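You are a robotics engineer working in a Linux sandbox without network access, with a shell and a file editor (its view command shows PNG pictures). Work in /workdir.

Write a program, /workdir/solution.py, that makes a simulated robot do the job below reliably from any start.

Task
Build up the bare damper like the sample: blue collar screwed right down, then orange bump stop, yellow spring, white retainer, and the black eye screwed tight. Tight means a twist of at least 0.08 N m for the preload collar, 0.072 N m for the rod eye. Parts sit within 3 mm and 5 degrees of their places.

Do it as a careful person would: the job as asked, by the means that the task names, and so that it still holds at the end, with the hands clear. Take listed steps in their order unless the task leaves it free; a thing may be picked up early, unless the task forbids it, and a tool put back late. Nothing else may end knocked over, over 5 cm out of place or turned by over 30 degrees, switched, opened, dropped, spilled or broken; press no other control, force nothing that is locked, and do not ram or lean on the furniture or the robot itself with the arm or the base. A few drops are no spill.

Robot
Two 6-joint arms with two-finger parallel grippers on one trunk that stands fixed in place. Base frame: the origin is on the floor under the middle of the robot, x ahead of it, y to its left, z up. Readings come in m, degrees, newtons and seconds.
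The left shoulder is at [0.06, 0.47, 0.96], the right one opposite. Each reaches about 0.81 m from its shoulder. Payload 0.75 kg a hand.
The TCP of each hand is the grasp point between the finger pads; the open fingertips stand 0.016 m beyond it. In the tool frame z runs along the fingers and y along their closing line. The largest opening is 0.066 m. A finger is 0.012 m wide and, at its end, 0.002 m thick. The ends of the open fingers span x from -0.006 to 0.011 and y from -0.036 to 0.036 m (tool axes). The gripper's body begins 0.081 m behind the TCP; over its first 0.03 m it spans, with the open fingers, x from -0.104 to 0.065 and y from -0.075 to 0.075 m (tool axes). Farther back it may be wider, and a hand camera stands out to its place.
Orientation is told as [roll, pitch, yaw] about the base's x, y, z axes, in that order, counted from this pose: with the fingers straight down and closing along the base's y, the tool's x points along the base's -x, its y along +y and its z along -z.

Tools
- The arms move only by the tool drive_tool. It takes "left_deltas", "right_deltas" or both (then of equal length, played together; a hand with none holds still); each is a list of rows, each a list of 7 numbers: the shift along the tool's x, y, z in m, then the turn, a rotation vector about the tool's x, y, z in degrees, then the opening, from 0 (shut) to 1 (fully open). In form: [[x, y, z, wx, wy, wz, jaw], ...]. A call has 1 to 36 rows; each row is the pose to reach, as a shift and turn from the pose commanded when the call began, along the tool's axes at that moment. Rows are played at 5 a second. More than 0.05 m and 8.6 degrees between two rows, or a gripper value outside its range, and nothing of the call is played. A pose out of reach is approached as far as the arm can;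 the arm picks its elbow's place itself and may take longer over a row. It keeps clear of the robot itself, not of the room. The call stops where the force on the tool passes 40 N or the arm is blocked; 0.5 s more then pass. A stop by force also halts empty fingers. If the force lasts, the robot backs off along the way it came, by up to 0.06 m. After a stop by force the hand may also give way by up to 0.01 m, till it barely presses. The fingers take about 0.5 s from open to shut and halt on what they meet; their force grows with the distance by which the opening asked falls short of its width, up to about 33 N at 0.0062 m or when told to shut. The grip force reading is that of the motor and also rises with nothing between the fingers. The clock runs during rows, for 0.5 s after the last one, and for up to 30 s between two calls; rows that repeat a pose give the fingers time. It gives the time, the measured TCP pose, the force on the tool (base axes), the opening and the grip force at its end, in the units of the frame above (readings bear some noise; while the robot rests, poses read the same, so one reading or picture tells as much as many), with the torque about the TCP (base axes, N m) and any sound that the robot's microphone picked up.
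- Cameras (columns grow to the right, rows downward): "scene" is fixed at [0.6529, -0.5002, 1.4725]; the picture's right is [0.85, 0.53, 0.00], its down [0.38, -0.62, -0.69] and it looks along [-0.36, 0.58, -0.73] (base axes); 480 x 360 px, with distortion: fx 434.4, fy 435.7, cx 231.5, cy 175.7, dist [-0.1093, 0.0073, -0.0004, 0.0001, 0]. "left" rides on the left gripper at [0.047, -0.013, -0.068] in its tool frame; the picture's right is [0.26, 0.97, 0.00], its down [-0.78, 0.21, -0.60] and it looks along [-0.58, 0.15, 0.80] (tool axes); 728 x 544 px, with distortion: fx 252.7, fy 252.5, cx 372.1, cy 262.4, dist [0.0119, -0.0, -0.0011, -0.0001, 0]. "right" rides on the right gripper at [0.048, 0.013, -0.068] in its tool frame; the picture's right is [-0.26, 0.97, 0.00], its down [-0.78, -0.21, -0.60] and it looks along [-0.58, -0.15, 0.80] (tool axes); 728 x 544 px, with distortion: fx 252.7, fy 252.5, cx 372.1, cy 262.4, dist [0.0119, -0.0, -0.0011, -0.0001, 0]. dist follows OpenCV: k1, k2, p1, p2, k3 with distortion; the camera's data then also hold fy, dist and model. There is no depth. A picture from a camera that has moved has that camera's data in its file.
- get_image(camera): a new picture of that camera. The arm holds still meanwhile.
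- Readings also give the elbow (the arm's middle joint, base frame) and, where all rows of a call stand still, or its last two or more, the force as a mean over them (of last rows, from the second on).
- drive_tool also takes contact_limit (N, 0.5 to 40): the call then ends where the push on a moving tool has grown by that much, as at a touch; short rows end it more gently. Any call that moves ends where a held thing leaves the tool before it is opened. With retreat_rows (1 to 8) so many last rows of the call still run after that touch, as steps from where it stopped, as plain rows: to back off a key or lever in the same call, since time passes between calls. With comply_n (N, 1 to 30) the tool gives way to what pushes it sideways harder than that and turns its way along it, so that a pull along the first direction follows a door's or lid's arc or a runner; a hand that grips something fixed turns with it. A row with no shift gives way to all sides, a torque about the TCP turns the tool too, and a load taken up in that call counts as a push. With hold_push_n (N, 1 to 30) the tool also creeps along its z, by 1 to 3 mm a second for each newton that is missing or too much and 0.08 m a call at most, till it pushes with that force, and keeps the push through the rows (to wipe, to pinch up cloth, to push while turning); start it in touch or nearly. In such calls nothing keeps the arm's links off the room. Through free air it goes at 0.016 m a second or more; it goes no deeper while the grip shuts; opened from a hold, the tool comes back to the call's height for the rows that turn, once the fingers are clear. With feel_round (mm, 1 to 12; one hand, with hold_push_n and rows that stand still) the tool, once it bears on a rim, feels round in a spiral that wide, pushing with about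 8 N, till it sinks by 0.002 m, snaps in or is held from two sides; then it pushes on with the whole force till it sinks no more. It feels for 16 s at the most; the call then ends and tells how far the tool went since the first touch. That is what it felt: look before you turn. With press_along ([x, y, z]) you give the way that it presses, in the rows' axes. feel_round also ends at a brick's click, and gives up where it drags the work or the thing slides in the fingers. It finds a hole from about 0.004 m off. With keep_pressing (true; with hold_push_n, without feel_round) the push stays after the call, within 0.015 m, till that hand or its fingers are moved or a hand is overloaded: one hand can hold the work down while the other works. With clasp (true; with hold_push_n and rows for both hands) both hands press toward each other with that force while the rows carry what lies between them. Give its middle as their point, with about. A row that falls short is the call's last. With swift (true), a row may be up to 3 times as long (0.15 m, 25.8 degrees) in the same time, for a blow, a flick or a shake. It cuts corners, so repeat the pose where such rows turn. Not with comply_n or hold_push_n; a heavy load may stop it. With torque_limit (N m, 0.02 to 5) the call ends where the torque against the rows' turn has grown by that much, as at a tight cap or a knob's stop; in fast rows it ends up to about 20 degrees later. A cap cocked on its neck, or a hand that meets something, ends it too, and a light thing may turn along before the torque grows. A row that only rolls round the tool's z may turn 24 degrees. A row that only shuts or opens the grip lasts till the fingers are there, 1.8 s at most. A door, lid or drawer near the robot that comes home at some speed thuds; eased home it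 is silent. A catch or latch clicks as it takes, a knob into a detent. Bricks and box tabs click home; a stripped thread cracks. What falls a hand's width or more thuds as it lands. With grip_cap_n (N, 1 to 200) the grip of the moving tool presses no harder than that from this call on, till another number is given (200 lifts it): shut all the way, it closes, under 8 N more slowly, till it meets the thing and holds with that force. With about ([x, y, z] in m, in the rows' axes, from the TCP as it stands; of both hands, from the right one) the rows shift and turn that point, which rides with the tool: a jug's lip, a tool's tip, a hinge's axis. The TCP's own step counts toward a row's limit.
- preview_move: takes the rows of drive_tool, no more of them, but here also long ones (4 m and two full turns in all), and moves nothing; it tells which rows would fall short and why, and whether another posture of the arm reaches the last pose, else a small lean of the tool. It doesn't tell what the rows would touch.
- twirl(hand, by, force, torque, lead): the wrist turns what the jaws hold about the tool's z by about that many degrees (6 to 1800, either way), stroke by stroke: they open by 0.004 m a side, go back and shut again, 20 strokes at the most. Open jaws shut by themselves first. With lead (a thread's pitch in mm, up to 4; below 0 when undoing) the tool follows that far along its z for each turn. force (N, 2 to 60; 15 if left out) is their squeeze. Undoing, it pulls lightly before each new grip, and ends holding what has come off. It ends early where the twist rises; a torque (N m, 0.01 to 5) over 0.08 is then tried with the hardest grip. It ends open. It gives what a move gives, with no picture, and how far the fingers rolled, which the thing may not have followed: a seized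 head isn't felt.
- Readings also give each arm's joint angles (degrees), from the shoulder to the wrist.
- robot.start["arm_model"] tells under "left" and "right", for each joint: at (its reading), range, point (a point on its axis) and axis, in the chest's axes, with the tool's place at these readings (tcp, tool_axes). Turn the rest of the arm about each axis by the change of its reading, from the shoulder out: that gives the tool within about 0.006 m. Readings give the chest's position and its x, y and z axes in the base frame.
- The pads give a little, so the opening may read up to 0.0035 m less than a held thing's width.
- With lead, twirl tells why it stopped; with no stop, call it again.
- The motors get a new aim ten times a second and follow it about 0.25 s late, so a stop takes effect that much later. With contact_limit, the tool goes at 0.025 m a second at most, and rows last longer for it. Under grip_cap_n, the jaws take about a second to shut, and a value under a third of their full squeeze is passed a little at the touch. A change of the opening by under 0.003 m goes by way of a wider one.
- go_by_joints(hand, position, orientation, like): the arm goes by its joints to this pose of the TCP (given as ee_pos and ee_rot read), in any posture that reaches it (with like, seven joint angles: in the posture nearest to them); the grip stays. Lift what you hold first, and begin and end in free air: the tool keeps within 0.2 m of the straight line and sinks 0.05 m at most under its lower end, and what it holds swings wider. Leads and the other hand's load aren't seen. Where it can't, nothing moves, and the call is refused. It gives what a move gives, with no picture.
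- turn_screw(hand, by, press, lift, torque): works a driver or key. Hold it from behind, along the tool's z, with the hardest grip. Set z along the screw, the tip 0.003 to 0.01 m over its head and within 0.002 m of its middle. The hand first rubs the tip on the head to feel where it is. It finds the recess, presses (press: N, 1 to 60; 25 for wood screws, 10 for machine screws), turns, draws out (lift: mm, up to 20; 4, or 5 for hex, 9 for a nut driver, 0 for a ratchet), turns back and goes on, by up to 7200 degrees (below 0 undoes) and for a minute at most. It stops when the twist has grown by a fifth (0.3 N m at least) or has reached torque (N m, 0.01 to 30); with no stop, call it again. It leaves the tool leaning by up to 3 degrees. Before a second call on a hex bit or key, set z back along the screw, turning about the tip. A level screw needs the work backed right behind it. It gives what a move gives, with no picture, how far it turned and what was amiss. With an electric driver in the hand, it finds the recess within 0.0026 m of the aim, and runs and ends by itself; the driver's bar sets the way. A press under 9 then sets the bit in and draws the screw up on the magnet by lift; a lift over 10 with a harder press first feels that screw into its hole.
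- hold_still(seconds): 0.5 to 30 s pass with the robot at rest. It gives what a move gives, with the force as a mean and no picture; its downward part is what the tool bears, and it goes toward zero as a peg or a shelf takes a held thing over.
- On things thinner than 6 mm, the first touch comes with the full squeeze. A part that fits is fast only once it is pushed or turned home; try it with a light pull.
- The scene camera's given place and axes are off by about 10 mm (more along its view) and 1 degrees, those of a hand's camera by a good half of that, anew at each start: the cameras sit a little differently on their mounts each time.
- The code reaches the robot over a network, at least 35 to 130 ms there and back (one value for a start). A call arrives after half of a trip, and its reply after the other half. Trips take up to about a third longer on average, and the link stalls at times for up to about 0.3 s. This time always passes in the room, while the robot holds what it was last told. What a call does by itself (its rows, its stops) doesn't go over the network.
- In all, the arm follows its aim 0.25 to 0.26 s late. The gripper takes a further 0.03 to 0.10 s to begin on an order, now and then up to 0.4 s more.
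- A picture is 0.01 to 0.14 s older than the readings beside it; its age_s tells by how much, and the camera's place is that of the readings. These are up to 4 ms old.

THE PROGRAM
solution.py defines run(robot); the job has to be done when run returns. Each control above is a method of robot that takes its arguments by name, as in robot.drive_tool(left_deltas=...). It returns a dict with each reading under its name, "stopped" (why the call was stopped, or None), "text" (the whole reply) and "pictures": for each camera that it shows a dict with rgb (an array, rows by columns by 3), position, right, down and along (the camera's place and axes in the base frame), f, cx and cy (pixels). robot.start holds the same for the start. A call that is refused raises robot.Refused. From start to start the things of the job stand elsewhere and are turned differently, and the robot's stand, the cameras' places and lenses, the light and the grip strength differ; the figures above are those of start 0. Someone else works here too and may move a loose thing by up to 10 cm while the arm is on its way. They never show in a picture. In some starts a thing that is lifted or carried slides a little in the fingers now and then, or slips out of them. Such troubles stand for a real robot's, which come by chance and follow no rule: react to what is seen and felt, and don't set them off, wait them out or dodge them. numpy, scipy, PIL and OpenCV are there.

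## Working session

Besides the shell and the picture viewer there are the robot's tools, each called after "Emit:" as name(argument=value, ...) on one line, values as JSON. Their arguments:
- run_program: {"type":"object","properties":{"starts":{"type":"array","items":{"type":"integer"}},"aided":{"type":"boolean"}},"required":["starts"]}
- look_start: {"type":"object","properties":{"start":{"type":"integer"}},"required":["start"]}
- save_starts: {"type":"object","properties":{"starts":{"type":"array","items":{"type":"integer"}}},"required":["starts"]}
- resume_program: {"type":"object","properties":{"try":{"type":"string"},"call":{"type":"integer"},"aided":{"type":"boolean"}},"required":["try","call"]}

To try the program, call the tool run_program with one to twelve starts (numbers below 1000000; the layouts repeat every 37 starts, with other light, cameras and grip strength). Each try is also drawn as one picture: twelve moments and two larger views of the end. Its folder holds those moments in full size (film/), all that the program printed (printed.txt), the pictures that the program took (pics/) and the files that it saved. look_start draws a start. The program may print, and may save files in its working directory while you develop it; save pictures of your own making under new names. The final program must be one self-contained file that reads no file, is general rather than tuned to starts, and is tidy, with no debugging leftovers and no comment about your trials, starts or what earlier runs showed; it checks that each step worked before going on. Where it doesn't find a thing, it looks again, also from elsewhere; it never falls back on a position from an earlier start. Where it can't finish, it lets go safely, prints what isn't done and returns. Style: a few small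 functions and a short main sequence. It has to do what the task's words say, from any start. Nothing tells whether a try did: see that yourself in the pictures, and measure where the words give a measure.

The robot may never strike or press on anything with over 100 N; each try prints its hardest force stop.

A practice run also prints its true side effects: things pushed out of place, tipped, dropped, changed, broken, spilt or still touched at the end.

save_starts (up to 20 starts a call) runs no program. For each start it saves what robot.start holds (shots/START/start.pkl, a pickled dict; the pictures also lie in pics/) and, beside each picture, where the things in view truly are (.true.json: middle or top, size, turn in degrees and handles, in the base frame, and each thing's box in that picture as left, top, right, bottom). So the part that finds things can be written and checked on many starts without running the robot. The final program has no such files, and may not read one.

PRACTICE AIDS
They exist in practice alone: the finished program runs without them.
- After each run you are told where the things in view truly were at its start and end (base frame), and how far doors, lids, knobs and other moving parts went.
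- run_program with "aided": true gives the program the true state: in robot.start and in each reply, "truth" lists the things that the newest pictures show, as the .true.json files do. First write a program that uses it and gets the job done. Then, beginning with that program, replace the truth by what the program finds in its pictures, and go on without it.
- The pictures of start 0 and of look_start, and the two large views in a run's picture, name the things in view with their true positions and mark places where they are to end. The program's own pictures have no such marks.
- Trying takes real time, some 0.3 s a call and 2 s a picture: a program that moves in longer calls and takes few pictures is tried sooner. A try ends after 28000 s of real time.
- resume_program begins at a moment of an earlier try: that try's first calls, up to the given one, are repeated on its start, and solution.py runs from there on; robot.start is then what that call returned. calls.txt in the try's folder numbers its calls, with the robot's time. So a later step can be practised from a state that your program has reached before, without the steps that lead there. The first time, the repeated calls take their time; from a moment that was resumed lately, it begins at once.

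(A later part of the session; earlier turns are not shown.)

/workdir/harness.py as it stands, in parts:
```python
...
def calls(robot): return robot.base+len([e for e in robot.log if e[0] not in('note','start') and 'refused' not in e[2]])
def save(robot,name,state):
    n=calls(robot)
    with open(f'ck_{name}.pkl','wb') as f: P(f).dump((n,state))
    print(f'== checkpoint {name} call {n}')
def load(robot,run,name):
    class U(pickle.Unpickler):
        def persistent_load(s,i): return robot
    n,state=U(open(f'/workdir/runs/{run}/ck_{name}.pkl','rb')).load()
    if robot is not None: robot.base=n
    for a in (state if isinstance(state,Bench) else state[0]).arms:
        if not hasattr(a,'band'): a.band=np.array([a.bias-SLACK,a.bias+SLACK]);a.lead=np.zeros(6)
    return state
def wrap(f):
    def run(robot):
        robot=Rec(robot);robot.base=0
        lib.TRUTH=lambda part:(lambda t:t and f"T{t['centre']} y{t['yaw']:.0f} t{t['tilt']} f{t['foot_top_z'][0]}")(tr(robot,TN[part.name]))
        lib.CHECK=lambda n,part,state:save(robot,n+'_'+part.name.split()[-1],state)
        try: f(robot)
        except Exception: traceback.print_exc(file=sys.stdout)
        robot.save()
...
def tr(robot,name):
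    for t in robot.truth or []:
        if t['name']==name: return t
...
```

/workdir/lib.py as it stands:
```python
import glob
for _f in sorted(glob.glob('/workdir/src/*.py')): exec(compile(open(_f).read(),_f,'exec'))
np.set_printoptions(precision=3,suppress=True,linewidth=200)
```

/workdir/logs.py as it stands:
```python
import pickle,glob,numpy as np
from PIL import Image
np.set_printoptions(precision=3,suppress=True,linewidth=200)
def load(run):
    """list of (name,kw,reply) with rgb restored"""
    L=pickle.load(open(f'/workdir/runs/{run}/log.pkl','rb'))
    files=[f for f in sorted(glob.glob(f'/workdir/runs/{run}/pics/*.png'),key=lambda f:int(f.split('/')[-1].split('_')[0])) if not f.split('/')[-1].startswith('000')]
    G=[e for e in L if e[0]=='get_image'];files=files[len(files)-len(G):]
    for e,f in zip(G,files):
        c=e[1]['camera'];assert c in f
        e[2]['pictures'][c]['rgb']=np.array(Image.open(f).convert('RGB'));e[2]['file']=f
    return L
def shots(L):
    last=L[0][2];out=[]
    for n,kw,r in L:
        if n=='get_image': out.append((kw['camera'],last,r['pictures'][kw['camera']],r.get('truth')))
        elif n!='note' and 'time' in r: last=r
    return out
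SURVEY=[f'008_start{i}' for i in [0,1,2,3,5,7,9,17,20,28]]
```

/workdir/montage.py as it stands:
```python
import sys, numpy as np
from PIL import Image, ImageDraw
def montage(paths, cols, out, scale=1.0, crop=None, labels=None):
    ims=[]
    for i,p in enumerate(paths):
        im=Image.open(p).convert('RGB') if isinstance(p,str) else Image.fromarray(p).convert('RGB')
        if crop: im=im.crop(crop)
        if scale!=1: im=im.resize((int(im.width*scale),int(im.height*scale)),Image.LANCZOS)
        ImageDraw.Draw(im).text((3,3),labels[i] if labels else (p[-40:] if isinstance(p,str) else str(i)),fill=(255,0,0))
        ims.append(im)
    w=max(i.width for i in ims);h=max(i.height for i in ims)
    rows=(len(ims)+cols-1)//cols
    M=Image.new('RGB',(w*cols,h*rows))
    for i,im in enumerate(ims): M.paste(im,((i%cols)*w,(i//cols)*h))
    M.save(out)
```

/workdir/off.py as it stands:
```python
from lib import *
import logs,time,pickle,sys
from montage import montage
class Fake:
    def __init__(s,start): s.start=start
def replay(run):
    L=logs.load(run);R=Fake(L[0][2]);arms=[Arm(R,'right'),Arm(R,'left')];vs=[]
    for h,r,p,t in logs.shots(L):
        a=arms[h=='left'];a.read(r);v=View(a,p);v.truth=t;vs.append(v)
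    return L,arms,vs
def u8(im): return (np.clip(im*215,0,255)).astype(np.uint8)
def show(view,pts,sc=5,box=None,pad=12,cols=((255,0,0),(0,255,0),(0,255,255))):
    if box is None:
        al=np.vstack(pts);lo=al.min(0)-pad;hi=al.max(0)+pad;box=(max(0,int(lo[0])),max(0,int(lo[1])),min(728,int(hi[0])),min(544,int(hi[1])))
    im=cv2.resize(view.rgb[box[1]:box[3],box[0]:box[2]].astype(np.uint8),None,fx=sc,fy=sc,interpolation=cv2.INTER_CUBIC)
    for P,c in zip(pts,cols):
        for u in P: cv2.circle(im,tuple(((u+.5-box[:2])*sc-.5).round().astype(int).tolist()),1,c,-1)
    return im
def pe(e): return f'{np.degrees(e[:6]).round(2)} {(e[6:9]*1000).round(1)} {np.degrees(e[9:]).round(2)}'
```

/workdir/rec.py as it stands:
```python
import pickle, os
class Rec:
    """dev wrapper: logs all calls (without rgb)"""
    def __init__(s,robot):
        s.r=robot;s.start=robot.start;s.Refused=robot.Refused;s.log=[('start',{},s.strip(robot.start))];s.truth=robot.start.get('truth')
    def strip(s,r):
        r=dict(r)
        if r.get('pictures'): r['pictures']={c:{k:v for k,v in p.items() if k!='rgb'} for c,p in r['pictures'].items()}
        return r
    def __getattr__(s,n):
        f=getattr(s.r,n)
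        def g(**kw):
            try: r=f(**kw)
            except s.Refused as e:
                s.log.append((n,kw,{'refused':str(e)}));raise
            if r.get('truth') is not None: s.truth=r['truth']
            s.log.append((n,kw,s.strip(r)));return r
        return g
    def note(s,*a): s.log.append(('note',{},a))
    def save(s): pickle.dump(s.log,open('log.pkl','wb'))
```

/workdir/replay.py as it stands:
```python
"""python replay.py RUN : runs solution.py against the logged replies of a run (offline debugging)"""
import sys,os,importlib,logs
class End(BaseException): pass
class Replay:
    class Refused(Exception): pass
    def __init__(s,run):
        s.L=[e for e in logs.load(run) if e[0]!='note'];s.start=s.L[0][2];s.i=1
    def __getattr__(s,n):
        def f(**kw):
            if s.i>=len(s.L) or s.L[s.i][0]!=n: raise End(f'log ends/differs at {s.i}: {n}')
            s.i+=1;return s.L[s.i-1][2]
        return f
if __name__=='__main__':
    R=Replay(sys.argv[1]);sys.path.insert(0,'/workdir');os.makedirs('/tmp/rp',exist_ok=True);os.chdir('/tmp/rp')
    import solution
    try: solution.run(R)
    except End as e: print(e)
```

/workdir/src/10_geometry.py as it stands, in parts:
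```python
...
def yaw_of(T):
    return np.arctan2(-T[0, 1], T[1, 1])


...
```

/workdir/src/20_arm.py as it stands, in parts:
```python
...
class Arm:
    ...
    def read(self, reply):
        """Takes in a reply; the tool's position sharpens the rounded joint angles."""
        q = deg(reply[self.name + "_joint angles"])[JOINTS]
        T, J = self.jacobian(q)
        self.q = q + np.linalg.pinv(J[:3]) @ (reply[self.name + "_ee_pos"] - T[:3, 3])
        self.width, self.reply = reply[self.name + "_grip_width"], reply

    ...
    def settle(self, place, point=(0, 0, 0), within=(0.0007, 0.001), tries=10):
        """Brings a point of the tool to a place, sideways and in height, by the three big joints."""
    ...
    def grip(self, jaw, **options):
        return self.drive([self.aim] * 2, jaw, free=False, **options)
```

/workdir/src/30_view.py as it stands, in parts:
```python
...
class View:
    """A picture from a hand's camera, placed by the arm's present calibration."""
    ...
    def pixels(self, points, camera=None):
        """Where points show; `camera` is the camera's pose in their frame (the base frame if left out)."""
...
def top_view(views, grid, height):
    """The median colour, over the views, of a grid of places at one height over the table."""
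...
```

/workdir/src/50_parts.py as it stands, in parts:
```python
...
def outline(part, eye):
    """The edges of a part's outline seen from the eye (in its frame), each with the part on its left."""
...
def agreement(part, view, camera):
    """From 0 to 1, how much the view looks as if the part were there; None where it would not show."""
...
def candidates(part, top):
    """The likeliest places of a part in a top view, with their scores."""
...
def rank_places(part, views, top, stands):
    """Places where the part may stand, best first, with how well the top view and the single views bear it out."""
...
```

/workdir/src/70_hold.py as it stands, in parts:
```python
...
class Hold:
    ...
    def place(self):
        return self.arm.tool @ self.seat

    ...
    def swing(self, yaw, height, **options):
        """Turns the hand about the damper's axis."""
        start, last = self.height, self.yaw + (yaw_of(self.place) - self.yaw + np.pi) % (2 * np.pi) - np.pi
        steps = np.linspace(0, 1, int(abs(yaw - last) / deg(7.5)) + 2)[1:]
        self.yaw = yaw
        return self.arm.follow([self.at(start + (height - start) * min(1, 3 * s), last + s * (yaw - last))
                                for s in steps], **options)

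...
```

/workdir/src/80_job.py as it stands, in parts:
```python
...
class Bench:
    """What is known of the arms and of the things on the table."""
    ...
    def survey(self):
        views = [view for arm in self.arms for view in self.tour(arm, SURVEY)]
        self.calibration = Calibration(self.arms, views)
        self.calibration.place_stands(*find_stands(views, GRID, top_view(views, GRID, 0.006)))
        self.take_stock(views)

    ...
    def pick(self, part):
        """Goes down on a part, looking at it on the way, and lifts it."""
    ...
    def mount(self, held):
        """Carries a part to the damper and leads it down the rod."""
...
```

View /workdir/view/m1.png

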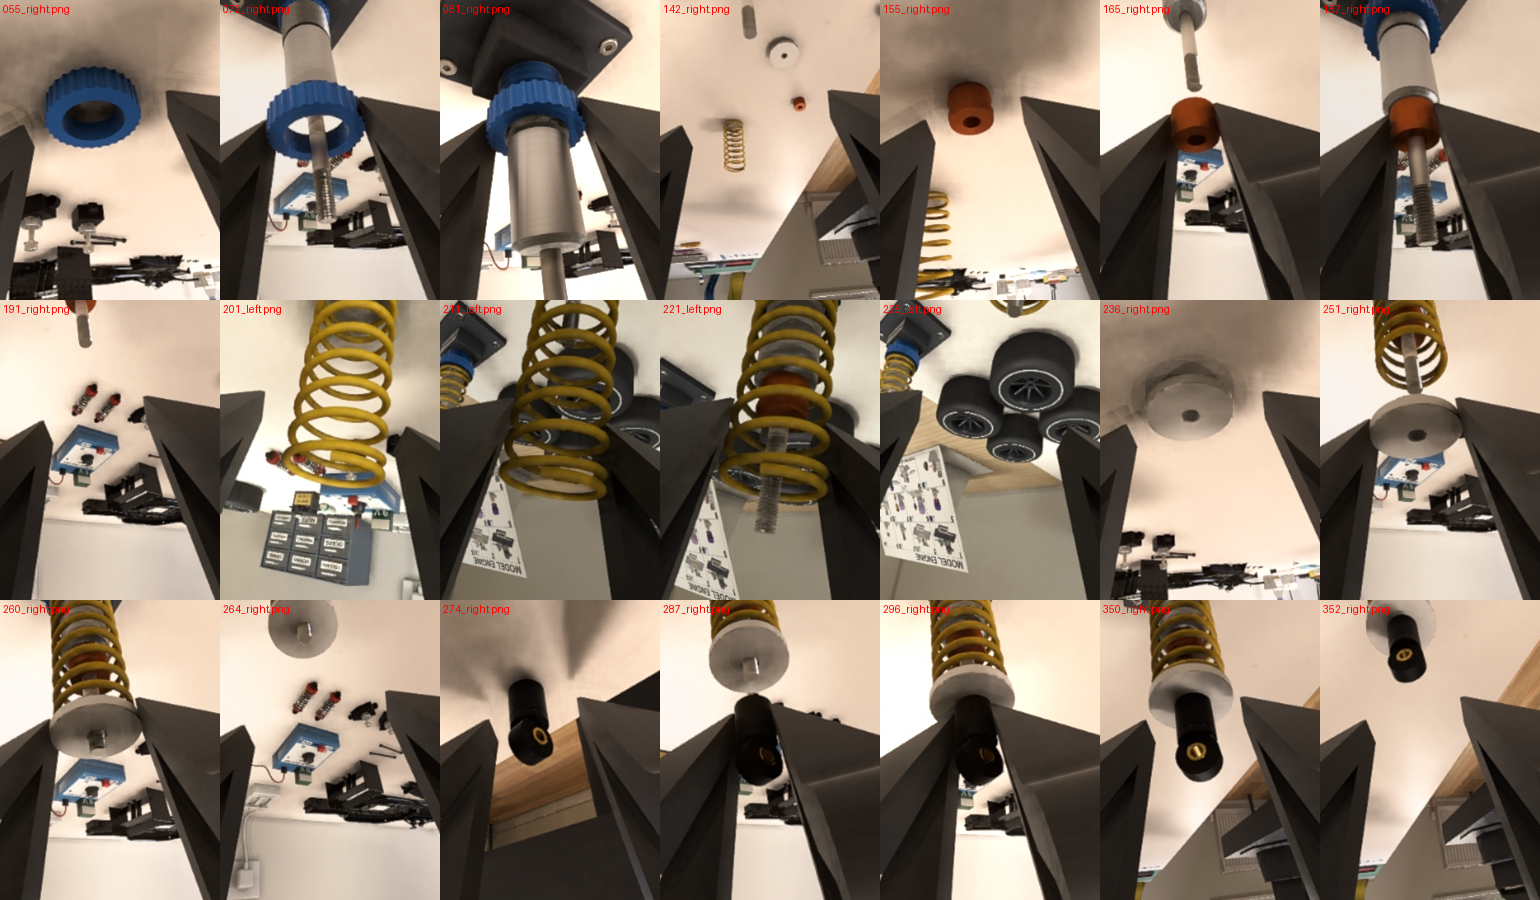

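```bash
cd /workdir; python - <<'E'
s=open('harness.py').read()
s=s.replace("""def save(robot,name,state):""","""def dbg(*a,**k):
    with open('dbg.txt','a') as f: print(*a,file=f,**k)
lib.print=dbg
def save(robot,name,state):""").replace("    print(f'== checkpoint","    dbg(f'== checkpoint")
s=s.replace("except Exception: traceback.print_exc(file=sys.stdout)","except Exception as e: dbg(traceback.format_exc());print(repr(e))")
open('harness.py','w').write(s)
E
cat > solution.py <<'E'
import sys
sys.path.insert(0,'/workdir')
from harness import *
@wrap
def run(robot):
    b,h=load(robot,'022_start2','down_eye')
    arm=h.arm;height=h.height
    h.swing(h.yaws[-1], height - 0.001, free=False)
    limits=[0.03,0.03,0.05,0.05,0.07,0.07,0.09,0.09,0.11,0.11,0.13,0.16];seen=False
    for stroke in range(26):
        L=limits[0]
        end=h.yaws[0] if not seen else h.yaws[-1]-deg(60)
        r=h.swing(end, h.height - (0.003 if stroke < 2 else 0.001), free=False, torque_limit=L)
        t=tr(robot,'rod eye')
        print(stroke,L,((h.place[:3,3]-h.foot)*1000).round(1),round(np.degrees(yaw_of(h.place))),(r['stopped'] or '')[10:48],t['yaw'],r['right_ft_force'],r['right_moment'][2])
        if stroke>=10: limits.pop(0);seen=True
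        arm.grip(2*h.part.radius+0.012)
        if not limits: break
        height=max(0.124,height-PITCH*(h.yaws[-1]-h.yaws[0])/2/np.pi)
        h.swing(h.yaws[-1],height)
        arm.settle(h.foot+height*UP,h.seat[:3,3],within=(0.0015,0.003),tries=4)
        if stroke>=9: View(arm)
        arm.grip(0)
E
```

```text
(no output)
```

Emit:
resume_program(try="022_start2", call=265, aided=true)

```text
start 2: the program ran to its end; ended at 471 s after 2 calls; force stops 0; side effects: none; picture: runs/023_start2/film.png
truly, at the start (base frame, m): bump stop middle [0.36, 0.106, 0.756], turned -29.0 degrees; coil spring middle [0.457, 0.112, 0.787], turned -39.0 degrees; spring retainer middle [0.442, -0.115, 0.754], turned -22.0 degrees; preload collar middle [0.409, 0.051, 0.754], turned -171.0 degrees; rod eye middle [0.509, -0.087, 0.765], turned -126.0 degrees; hub carrier middle [0.617, 0.189, 0.766], turned -120.0 degrees; hub carrier middle [0.618, 0.236, 0.766], turned -70.0 degrees; model shock absorber middle [0.617, 0.135, 0.757], turned -90.0 degrees; model shock absorber middle [0.617, 0.1, 0.757], turned -90.0 degrees; shock absorber rod middle [0.642, 0.135, 0.757], slid to -0.0 (shut 0.0, open 0.011); shock absorber rod middle [0.642, 0.1, 0.757], slid to -0.0 (shut 0.0, open 0.011); tester switch middle [0.69, 0.16, 0.78], slid to 0.0 (shut 0.0, open 0.01); drive shaft middle [0.678, 0.31, 0.753], turned -94.0 degrees; tester knob middle [0.72, 0.155, 0.782], turned to 45.0 degrees (shut 0.0, open 135.0)
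truly, at the end (base frame, m): bump stop middle [0.36, 0.106, 0.756], turned -29.0 degrees; coil spring middle [0.457, 0.112, 0.787], turned -39.0 degrees; spring retainer middle [0.442, -0.115, 0.754], turned -22.0 degrees; preload collar middle [0.485, 0.01, 0.791], turned 126.0 degrees; rod eye middle [0.509, -0.087, 0.765], turned -126.0 degrees; model shock absorber middle [0.617, 0.1, 0.757], turned -90.0 degrees; narrow model wheel middle [0.625, -0.085, 0.771], turned -40.0 degrees; model shock absorber middle [0.617, 0.135, 0.757], turned -90.0 degrees; shock absorber rod middle [0.642, 0.1, 0.757], slid to -0.0 (shut 0.0, open 0.011); hub carrier middle [0.617, 0.189, 0.766], turned -120.0 degrees; shock absorber rod middle [0.642, 0.135, 0.757], slid to -0.0 (shut 0.0, open 0.011); hub carrier middle [0.618, 0.236, 0.766], turned -70.0 degrees; wide model wheel middle [0.63, -0.19, 0.776], turned -90.0 degrees; tester switch middle [0.69, 0.16, 0.78], slid to 0.0 (shut 0.0, open 0.01); top desk cabinet drawer middle [0.455, -0.04, 0.526], slid to 0.0 (shut 0.0, open 0.315); tester knob middle [0.72, 0.155, 0.782], turned to 45.0 degrees (shut 0.0, open 135.0)
truly, parts that move: shock absorber rod slides from 0 (shut) to 11 (open) mm: -0 at the start, -0 to -0 on the way, -0 at the end; tester switch slides from 0 (shut) to 10 (open) mm: 0 at the start, 0 to 0 on the way, 0 at the end; tester knob turns from 0 (shut) to 135 (open) degrees: 45 at the start, 45 to 45 on the way, 45 at the end; servo arm turns from -70 (shut) to 70 (open) degrees: 20 at the start, 20 to 20 on the way, 20 at the end; top desk cabinet drawer slides from 0 (shut) to 315 (open) mm: 0 at the start, 0 to 0 on the way, 0 at the end
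Refused('row 1 steps farther than a row can; nothing moved')
```

```bash
cd /workdir; cat > solution.py <<'E'
import sys
sys.path.insert(0,'/workdir')
from harness import *
@wrap
def run(robot):
    b=Bench(robot);b.survey()
    h=b.pick(EYE);b.mount(h)
    arm=h.arm;height=h.height
    print(arm.name,arm.reply[arm.name+'_gripper_force'])
    h.swing(h.yaws[-1], height - 0.001, free=False)
    limits=[0.03,0.05,0.05,0.07,0.07,0.09,0.09,0.11,0.11,0.13,0.16,0.2,0.25];seen=False;total=0
    for stroke in range(40):
        L=limits[0]
        end=h.yaws[0] if total<deg(1200) else h.yaws[-1]-deg(60)
        y0=yaw_of(h.place)
        r=h.swing(end, h.height - (0.003 if stroke < 2 else 0.001), free=False, torque_limit=L if total>deg(1200) else 0.1)
        t=tr(robot,'rod eye')
        dy=(y0-yaw_of(h.place))%(2*np.pi);total+=dy
        (print if total>deg(1200) else dbg)(stroke,L,((h.place[:3,3]-h.foot)*1000).round(0),round(np.degrees(dy)),(r['stopped'] or '').split(': the ')[-1][:6],t['yaw'],t['foot_top_z'][0],r[arm.name+'_ft_force'])
        if total>deg(1200) and (r['stopped'] or seen): limits.pop(0);seen=True
        arm.grip(2*h.part.radius+0.012)
        if not limits: break
        height=max(0.124,height-PITCH*dy/2/np.pi)
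        h.swing(h.yaws[-1],height)
        arm.settle(h.foot+height*UP,h.seat[:3,3],within=(0.0015,0.003),tries=4)
        if seen: View(arm)
        arm.grip(0)
E
```

```text
(no output)
```

Emit:
run_program(starts=[2,1], aided=true)

```text
start 2: the program ran to its end; ended at 374 s after 202 calls; force stops 0; side effects: none; picture: runs/024_start2/film.png
truly, at the start (base frame, m): bump stop middle [0.36, 0.106, 0.756], turned -29.0 degrees; coil spring middle [0.457, 0.112, 0.787], turned -39.0 degrees; spring retainer middle [0.442, -0.115, 0.754], turned -22.0 degrees; preload collar middle [0.409, 0.051, 0.754], turned -171.0 degrees; rod eye middle [0.509, -0.087, 0.765], turned -126.0 degrees; hub carrier middle [0.617, 0.189, 0.766], turned -120.0 degrees; hub carrier middle [0.618, 0.236, 0.766], turned -70.0 degrees; model shock absorber middle [0.617, 0.135, 0.757], turned -90.0 degrees; model shock absorber middle [0.617, 0.1, 0.757], turned -90.0 degrees; shock absorber rod middle [0.642, 0.135, 0.757], slid to -0.0 (shut 0.0, open 0.011); shock absorber rod middle [0.642, 0.1, 0.757], slid to -0.0 (shut 0.0, open 0.011); tester switch middle [0.69, 0.16, 0.78], slid to 0.0 (shut 0.0, open 0.01); drive shaft middle [0.678, 0.31, 0.753], turned -94.0 degrees; tester knob middle [0.72, 0.155, 0.782], turned to 45.0 degrees (shut 0.0, open 135.0)
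truly, at the end (base frame, m): bump stop middle [0.36, 0.106, 0.756], turned -29.0 degrees; coil spring middle [0.457, 0.112, 0.787], turned -39.0 degrees; spring retainer middle [0.442, -0.115, 0.754], turned -22.0 degrees; preload collar middle [0.409, 0.051, 0.754], turned -171.0 degrees; rod eye middle [0.485, 0.01, 0.889], turned -52.0 degrees; narrow model wheel middle [0.625, -0.085, 0.771], turned -40.0 degrees; model shock absorber middle [0.617, 0.1, 0.757], turned -90.0 degrees; shock absorber rod middle [0.642, 0.1, 0.757], slid to -0.0 (shut 0.0, open 0.011); model shock absorber middle [0.617, 0.135, 0.757], turned -90.0 degrees; shock absorber rod middle [0.642, 0.135, 0.757], slid to -0.0 (shut 0.0, open 0.011); wheel nut middle [0.615, 0.19, 0.78], turned -120.0 degrees; hub carrier middle [0.617, 0.189, 0.766], turned -120.0 degrees; wide model wheel middle [0.63, -0.19, 0.776], turned -90.0 degrees; wheel nut middle [0.615, 0.235, 0.78], turned -70.0 degrees; narrow model wheel middle [0.73, -0.085, 0.771], turned -15.0 degrees; hub carrier middle [0.618, 0.236, 0.766], turned -70.0 degrees
truly, parts that move: shock absorber rod slides from 0 (shut) to 11 (open) mm: -0 at the start, -0 to -0 on the way, -0 at the end; tester switch slides from 0 (shut) to 10 (open) mm: 0 at the start, 0 to 0 on the way, 0 at the end; tester knob turns from 0 (shut) to 135 (open) degrees: 45 at the start, 45 to 45 on the way, 45 at the end; servo arm turns from -70 (shut) to 70 (open) degrees: 20 at the start, 20 to 20 on the way, 20 at the end; top desk cabinet drawer slides from 0 (shut) to 315 (open) mm: 0 at the start, 0 to 0 on the way, 0 at the end
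right 24.0
10 0.03 [  1.   1. 123.] 110  174.0 0.874 [-9.1, -16.4, 0.0]
11 0.03 [  1.   1. 123.] 60  114.0 0.874 [-2.0, -4.4, -15.2]
12 0.03 [ -0.  -0. 124.] 60  45.0 0.874 [-3.0, -5.9, -13.2]
13 0.03 [  1.   0. 127.] 60  -14.0 0.874 [-2.0, -3.7, -8.3]
14 0.03 [  1.  -0. 124.] 30 torque -52.0 0.874 [-8.5, -5.8, -3.9]
15 0.05 [  0.  -2. 126.] 19 torque -52.0 0.874 [-9.3, -7.1, -5.2]
16 0.05 [  0.  -1. 121.] 20 torque -52.0 0.874 [-8.8, -5.1, -4.0]
17 0.07 [  1.   0. 124.] 24 torque -52.0 0.874 [-7.2, -4.9, -6.4]
18 0.07 [ -2.  -2. 122.] 59  -52.0 0.874 [-3.6, -4.9, -7.9]
19 0.09 [  1.   1. 125.] 18 torque -52.0 0.874 [-8.5, -5.4, -6.3]
20 0.09 [ -3.  -3. 127.] 59  -52.0 0.874 [-6.7, -9.7, -2.4]
21 0.11 [  1.   0. 123.] 22 torque -52.0 0.874 [-7.0, -3.6, -6.2]
22 0.11 [  1.   0. 124.] 23 torque -52.0 0.874 [-6.7, -4.0, -5.3]
23 0.13 [  1.   0. 124.] 22 torque -52.0 0.874 [-7.8, -4.9, -4.5]
24 0.16 [  1.   1. 123.] 28 torque -52.0 0.874 [-6.6, -4.2, -4.7]
25 0.2 [  0.   0. 124.] 25 torque -52.0 0.874 [-6.1, -3.6, -4.4]
26 0.25 [ -0.  -1. 121.] 59  -52.0 0.874 [1.8, 1.2, -5.4]

start 1: the program ran to its end; ended at 337 s after 175 calls; force stops 0; side effects: none; picture: runs/024_start1/film.png
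truly, at the start (base frame, m): bump stop middle [0.299, 0.013, 0.756], turned 84.0 degrees; coil spring middle [0.482, 0.155, 0.787], turned -29.0 degrees; spring retainer middle [0.356, -0.058, 0.754], turned 76.0 degrees; preload collar middle [0.392, 0.037, 0.754], turned 19.0 degrees; rod eye middle [0.41, -0.118, 0.765], turned -153.0 degrees; wheel nut middle [0.565, 0.14, 0.78], turned -120.0 degrees; hub carrier middle [0.568, 0.138, 0.766], turned -120.0 degrees; model shock absorber middle [0.567, 0.085, 0.757], turned -90.0 degrees; model shock absorber middle [0.567, 0.05, 0.757], turned -90.0 degrees; hub carrier middle [0.568, 0.186, 0.766], turned -70.0 degrees; shock absorber rod middle [0.592, 0.085, 0.757], slid to -0.0 (shut 0.0, open 0.011); shock absorber rod middle [0.592, 0.05, 0.757], slid to -0.0 (shut 0.0, open 0.011); tester switch middle [0.64, 0.11, 0.78], slid to 0.0 (shut 0.0, open 0.01); tester knob middle [0.67, 0.105, 0.782], turned to 45.0 degrees (shut 0.0, open 135.0); narrow model wheel middle [0.575, -0.135, 0.771], turned -40.0 degrees; drive shaft middle [0.628, 0.26, 0.753], turned -94.0 degrees
truly, at the end (base frame, m): bump stop middle [0.299, 0.013, 0.756], turned 84.0 degrees; coil spring middle [0.482, 0.155, 0.787], turned -29.0 degrees; spring retainer middle [0.356, -0.058, 0.754], turned 76.0 degrees; preload collar middle [0.392, 0.037, 0.754], turned 19.0 degrees; rod eye middle [0.435, -0.04, 0.889], turned -134.0 degrees; narrow model wheel middle [0.575, -0.135, 0.771], turned -40.0 degrees; model shock absorber middle [0.567, 0.05, 0.757], turned -90.0 degrees; shock absorber rod middle [0.592, 0.05, 0.757], slid to -0.0 (shut 0.0, open 0.011); model shock absorber middle [0.567, 0.085, 0.757], turned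 -90.0 degrees; shock absorber rod middle [0.592, 0.085, 0.757], slid to -0.0 (shut 0.0, open 0.011); wheel nut middle [0.565, 0.14, 0.78], turned -120.0 degrees; hub carrier middle [0.568, 0.138, 0.766], turned -120.0 degrees; wide model wheel middle [0.58, -0.24, 0.776], turned -90.0 degrees; tester switch middle [0.64, 0.11, 0.78], slid to 0.0 (shut 0.0, open 0.01); wheel nut middle [0.565, 0.185, 0.78], turned -70.0 degrees; narrow model wheel middle [0.68, -0.135, 0.771], turned -15.0 degrees
truly, parts that move: shock absorber rod slides from 0 (shut) to 11 (open) mm: -0 at the start, -0 to -0 on the way, -0 at the end; tester switch slides from 0 (shut) to 10 (open) mm: 0 at the start, 0 to 0 on the way, 0 at the end; tester knob turns from 0 (shut) to 135 (open) degrees: 45 at the start, 45 to 45 on the way, 45 at the end; servo arm turns from -70 (shut) to 70 (open) degrees: 20 at the start, 20 to 20 on the way, 20 at the end; top desk cabinet drawer slides from 0 (shut) to 315 (open) mm: 0 at the start, 0 to 0 on the way, 0 at the end
right 31.6
8 0.03 [  1.   0. 123.] 150  -33.0 0.874 [-11.2, -13.4, -0.6]
9 0.03 [  1.   0. 123.] 59  -94.0 0.874 [7.5, 5.7, 1.8]
10 0.03 [  1.  -1. 123.] 29 torque -124.0 0.874 [-7.5, -5.3, -4.3]
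11 0.05 [  0.   1. 126.] 15 torque -132.0 0.874 [-9.5, -6.2, -5.5]
12 0.05 [  0.   0. 126.] 3 torque -128.0 0.874 [-9.9, -5.7, -4.9]
13 0.07 [  0.   1. 126.] 15 torque -132.0 0.874 [-9.4, -5.4, -5.7]
14 0.07 [  1.  -1. 124.] 4 torque -129.0 0.874 [-9.8, -5.7, -4.4]
15 0.09 [  1.  -1. 124.] 21 torque -132.0 0.874 [-9.2, -6.3, -3.3]
16 0.09 [  1.   0. 125.] 6 torque -127.0 0.874 [-9.5, -6.0, -4.0]
17 0.11 [  1.  -1. 123.] 21 torque -133.0 0.874 [-7.5, -4.9, -4.8]
18 0.11 [ -0.   1. 126.] 3 torque -128.0 0.874 [-10.2, -6.3, -4.4]
19 0.13 [  1.  -1. 123.] 30 torque -132.0 0.874 [-6.8, -4.3, -3.4]
20 0.16 [  1.   3. 125.] 31 torque -131.0 0.874 [-6.5, -4.4, -4.6]
21 0.2 [  1.   1. 124.] 34 torque -133.0 0.874 [-6.6, -2.7, -5.3]
22 0.25 [  1.  -0. 123.] 59  -134.0 0.874 [10.8, 9.1, -0.5]
```

```bash
cd /workdir
cat > t_stock.py <<'E'
import sys
from harness import *
import logs
from off import *
run=sys.argv[1]
L=logs.load(run)
class R: start=L[0][2]
b=load(None,run,'survey')
views=b.calibration.views
top=top_view(views,GRID,0.009)
for part in PARTS:
    print(part.name,[(round(float(s),2),p[:2,3].round(3).tolist()) for s,p in rank_places(part,views,top,b.calibration.stands)], [round(float(s),2) for _,s in candidates(part,top)])
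cv2.imwrite('view/top.png',u8(top)[::-1,::-1,::-1])
E
python t_stock.py 022_start3; python - <<'E'
import pickle,glob,json,numpy as np
# where do parts and dampers lie over all layouts
import collections
P=collections.defaultdict(list)
for d in sorted(glob.glob('/workdir/shots/*')):
    seen={}
    for f in glob.glob(d+'/pics/*.true.json'):
        T=json.load(open(f))
        T=T if isinstance(T,list) else T.get('things',T)
        for t in T: seen[t['name']]=t
    for n in('bump stop','coil spring','spring retainer','preload collar','rod eye'):
        if n in seen: P[n].append(seen[n].get('centre',seen[n].get('middle')))
for n,v in P.items(): v=np.array(v);print(n,len(v),v.min(0),v.max(0))
print(t)
E
```

```text
bump stop 37 [ 0.236 -0.101  0.756] [0.46  0.195 0.756]
coil spring 37 [ 0.308 -0.053  0.787] [0.527 0.296 0.787]
spring retainer 37 [ 0.317 -0.324  0.754] [0.562 0.017 0.754]
preload collar 37 [ 0.302 -0.156  0.754] [0.519 0.197 0.754]
rod eye 37 [ 0.286 -0.322  0.765] [0.509 0.161 0.765]
{'name': 'shock absorber rod', 'centre': [0.642, 0.05, 0.757], 'handles': [[0.658, 0.05, 0.757]], 'moves': 'slides', 'axis': [-1.0, 0.0, 0.0], 'now': -0.0, 'shut_open': [0.0, 0.011], 'box': [269, 302, 277, 310]}
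```

View /workdir/view/top.png

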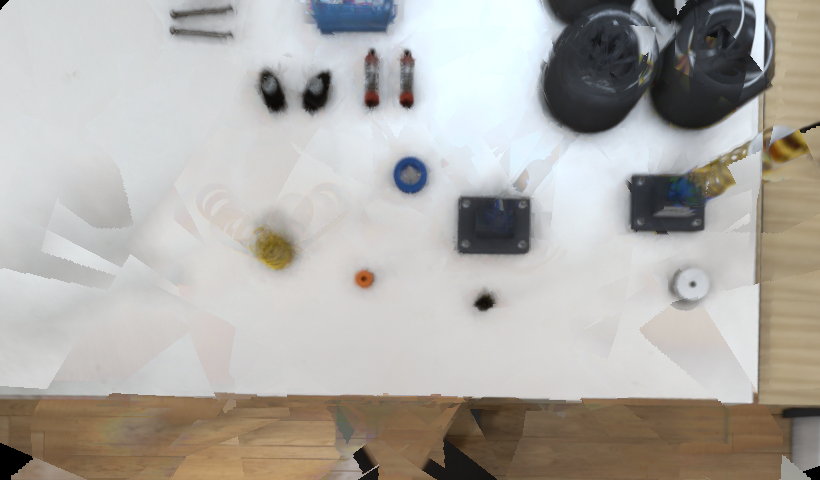

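```bash
cd /workdir; cat dbg.txt; rm dbg.txt; sed -i 's/^lib.print=dbg/if "runs" in os.getcwd() or os.path.basename(sys.argv[0]) in ("replay.py",) or not os.path.basename(sys.argv[0]).startswith(("t_","-")): lib.print=dbg/' harness.py; cat > t_stock.py <<'E'
import sys
from harness import *
from off import *
run=sys.argv[1]
b=load(None,run,'survey')
views=b.calibration.views
top=top_view(views,GRID,0.009)
part=RETAINER
s,p=rank_places(part,views,top,b.calibration.stands)[0]
ims=[]
for v in views:
    cam=inv(p)@v.camera
    a=agreement(part,v,cam)
    print(a,norm(cam[:3,3]).round(2))
    if a is not None: ims.append(show(v,[v.pixels(outline(part,cam[:3,3])[:,:3],cam)],sc=5,pad=8))
montage(ims,6,'view/m1.png')
E
python t_stock.py 022_start3
```

```text
blue collar [(0.81, [0.484, -0.011]), (0.19, [0.638, 0.065]), (0.15, [0.636, 0.03]), (0.14, [0.639, 0.075]), (0.13, [0.637, 0.055])] [0.98, 0.29, 0.25, 0.24, 0.23]
orange bump stop [(1.0, [0.38, 0.035]), (0.28, [0.561, 0.028]), (0.23, [0.561, -0.007]), (0.13, [0.388, 0.041]), (0.12, [0.388, 0.029])] [1.0, 0.65, 0.6, 0.23, 0.21]
yellow spring [(0.81, [0.408, 0.124]), (0.32, [0.402, 0.116]), (0.28, [0.414, 0.132]), (0.19, [0.482, -0.318]), (0.11, [0.488, -0.326])] [0.84, 0.71, 0.7, 0.58, 0.58]
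white retainer [(0.34, [0.376, -0.294]), (0.04, [0.586, 0.325]), (0.04, [0.278, 0.296]), (0.01, [0.276, -0.236]), (0.0, [0.53, -0.406])] [0.99, 0.06, 0.03, 0.01, 0.01]
black rod eye [(0.9, [0.357, -0.085]), (0.32, [0.556, 0.123]), (0.18, [0.581, 0.075]), (0.17, [0.575, -0.008]), (0.15, [0.582, 0.133])] [0.97, 0.62, 0.53, 0.52, 0.5]
1.0 0.36
1.0 0.39
1.0 0.39
None 0.39
0.0 0.34
None 0.31
0.0 0.32
None 0.26
1.0 0.61
None 0.5
None 0.41
None 0.45
None 0.49
0.531424 0.56
0.18404797 0.64
None 0.63
```

View /workdir/view/m1.png

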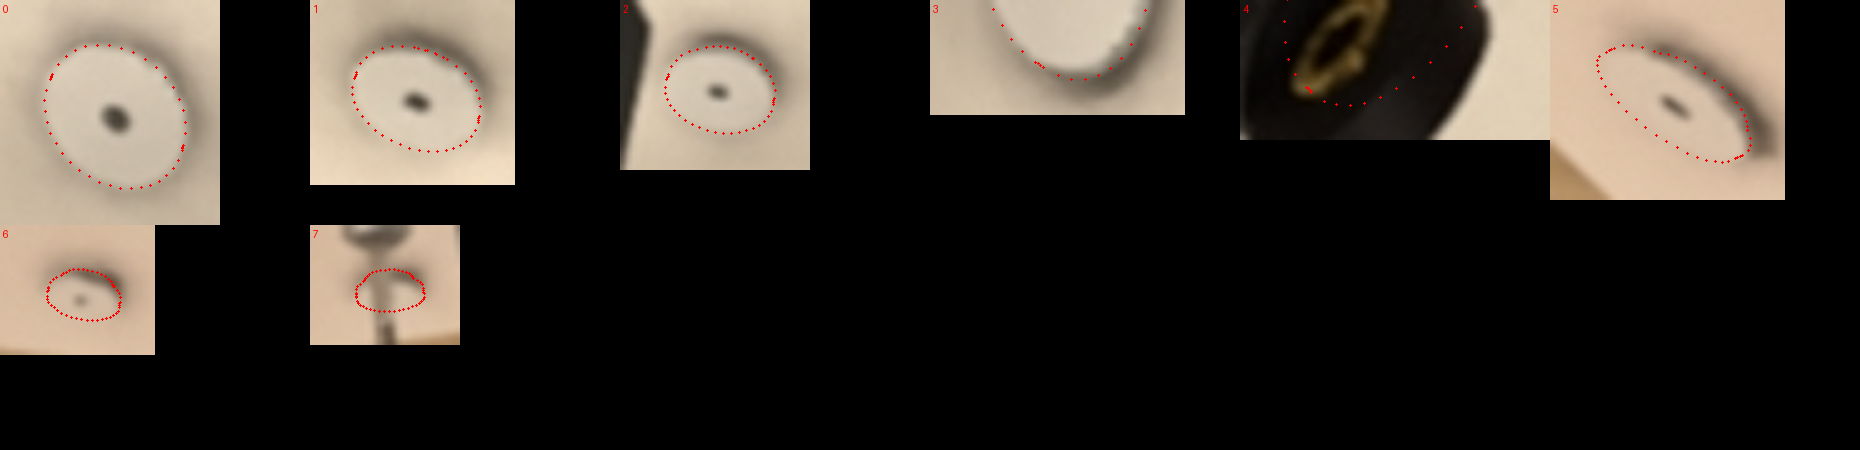

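```bash
cd /workdir; cat >> off.py <<'E'
def views_of(run,ck='survey'):
    "bench at a checkpoint and all views of the run (calibrated), each with .n (call number), .truth, .file"
    import harness
    b=harness.load(None,run,ck);L=logs.load(run);vs=[];last=L[0][2];n=0
    for name,kw,r in L[1:]:
        if name=='note': continue
        n+=1
        if name=='get_image':
            a=b.arms[kw['camera']=='left'];a.read(last);v=View(a,r['pictures'][kw['camera']]);v.n=n;v.truth={t['name']:t for t in r.get('truth') or []};v.file=r['file'];vs.append(v)
        elif 'time' in r: last=r
    return b,vs
E
cat > t_dims.py <<'E'
from harness import *
from off import *
ims=[]
for run,idx in (('022_start5',[25,26,27,29,41,42,43,44,45,49,51,52]),):
    b,vs=views_of(run)
    print([(i,v.n,round(v.width*1000)) for i,v in enumerate(vs)][16:])
    for i in [26,27,29,42,43,45,50,51,54]:
        v=vs[i];c=v.pixels(np.array([0.003,0,0.012]),v.mount).astype(int)
        ims.append(show(v,[],sc=4,box=(c[0]-65,c[1]-55,c[0]+65,c[1]+65)))
montage(ims,3,'view/m1.png')
E
python t_dims.py
```

```text
[(16, 39, 66), (17, 41, 51), (18, 43, 51), (19, 52, 33), (20, 57, 33), (21, 64, 33), (22, 110, 52), (23, 112, 52), (24, 116, 66), (25, 122, 34), (26, 124, 34), (27, 129, 15), (28, 134, 15), (29, 154, 15), (30, 156, 36), (31, 158, 36), (32, 163, 66), (33, 165, 47), (34, 167, 47), (35, 171, 29), (36, 176, 28), (37, 185, 29), (38, 187, 49), (39, 189, 49), (40, 194, 66), (41, 196, 49), (42, 199, 49), (43, 208, 31), (44, 213, 31), (45, 222, 31), (46, 224, 51), (47, 226, 51), (48, 230, 65), (49, 233, 32), (50, 235, 32), (51, 242, 13), (52, 247, 12), (53, 256, 12), (54, 305, 34), (55, 307, 34)]
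```

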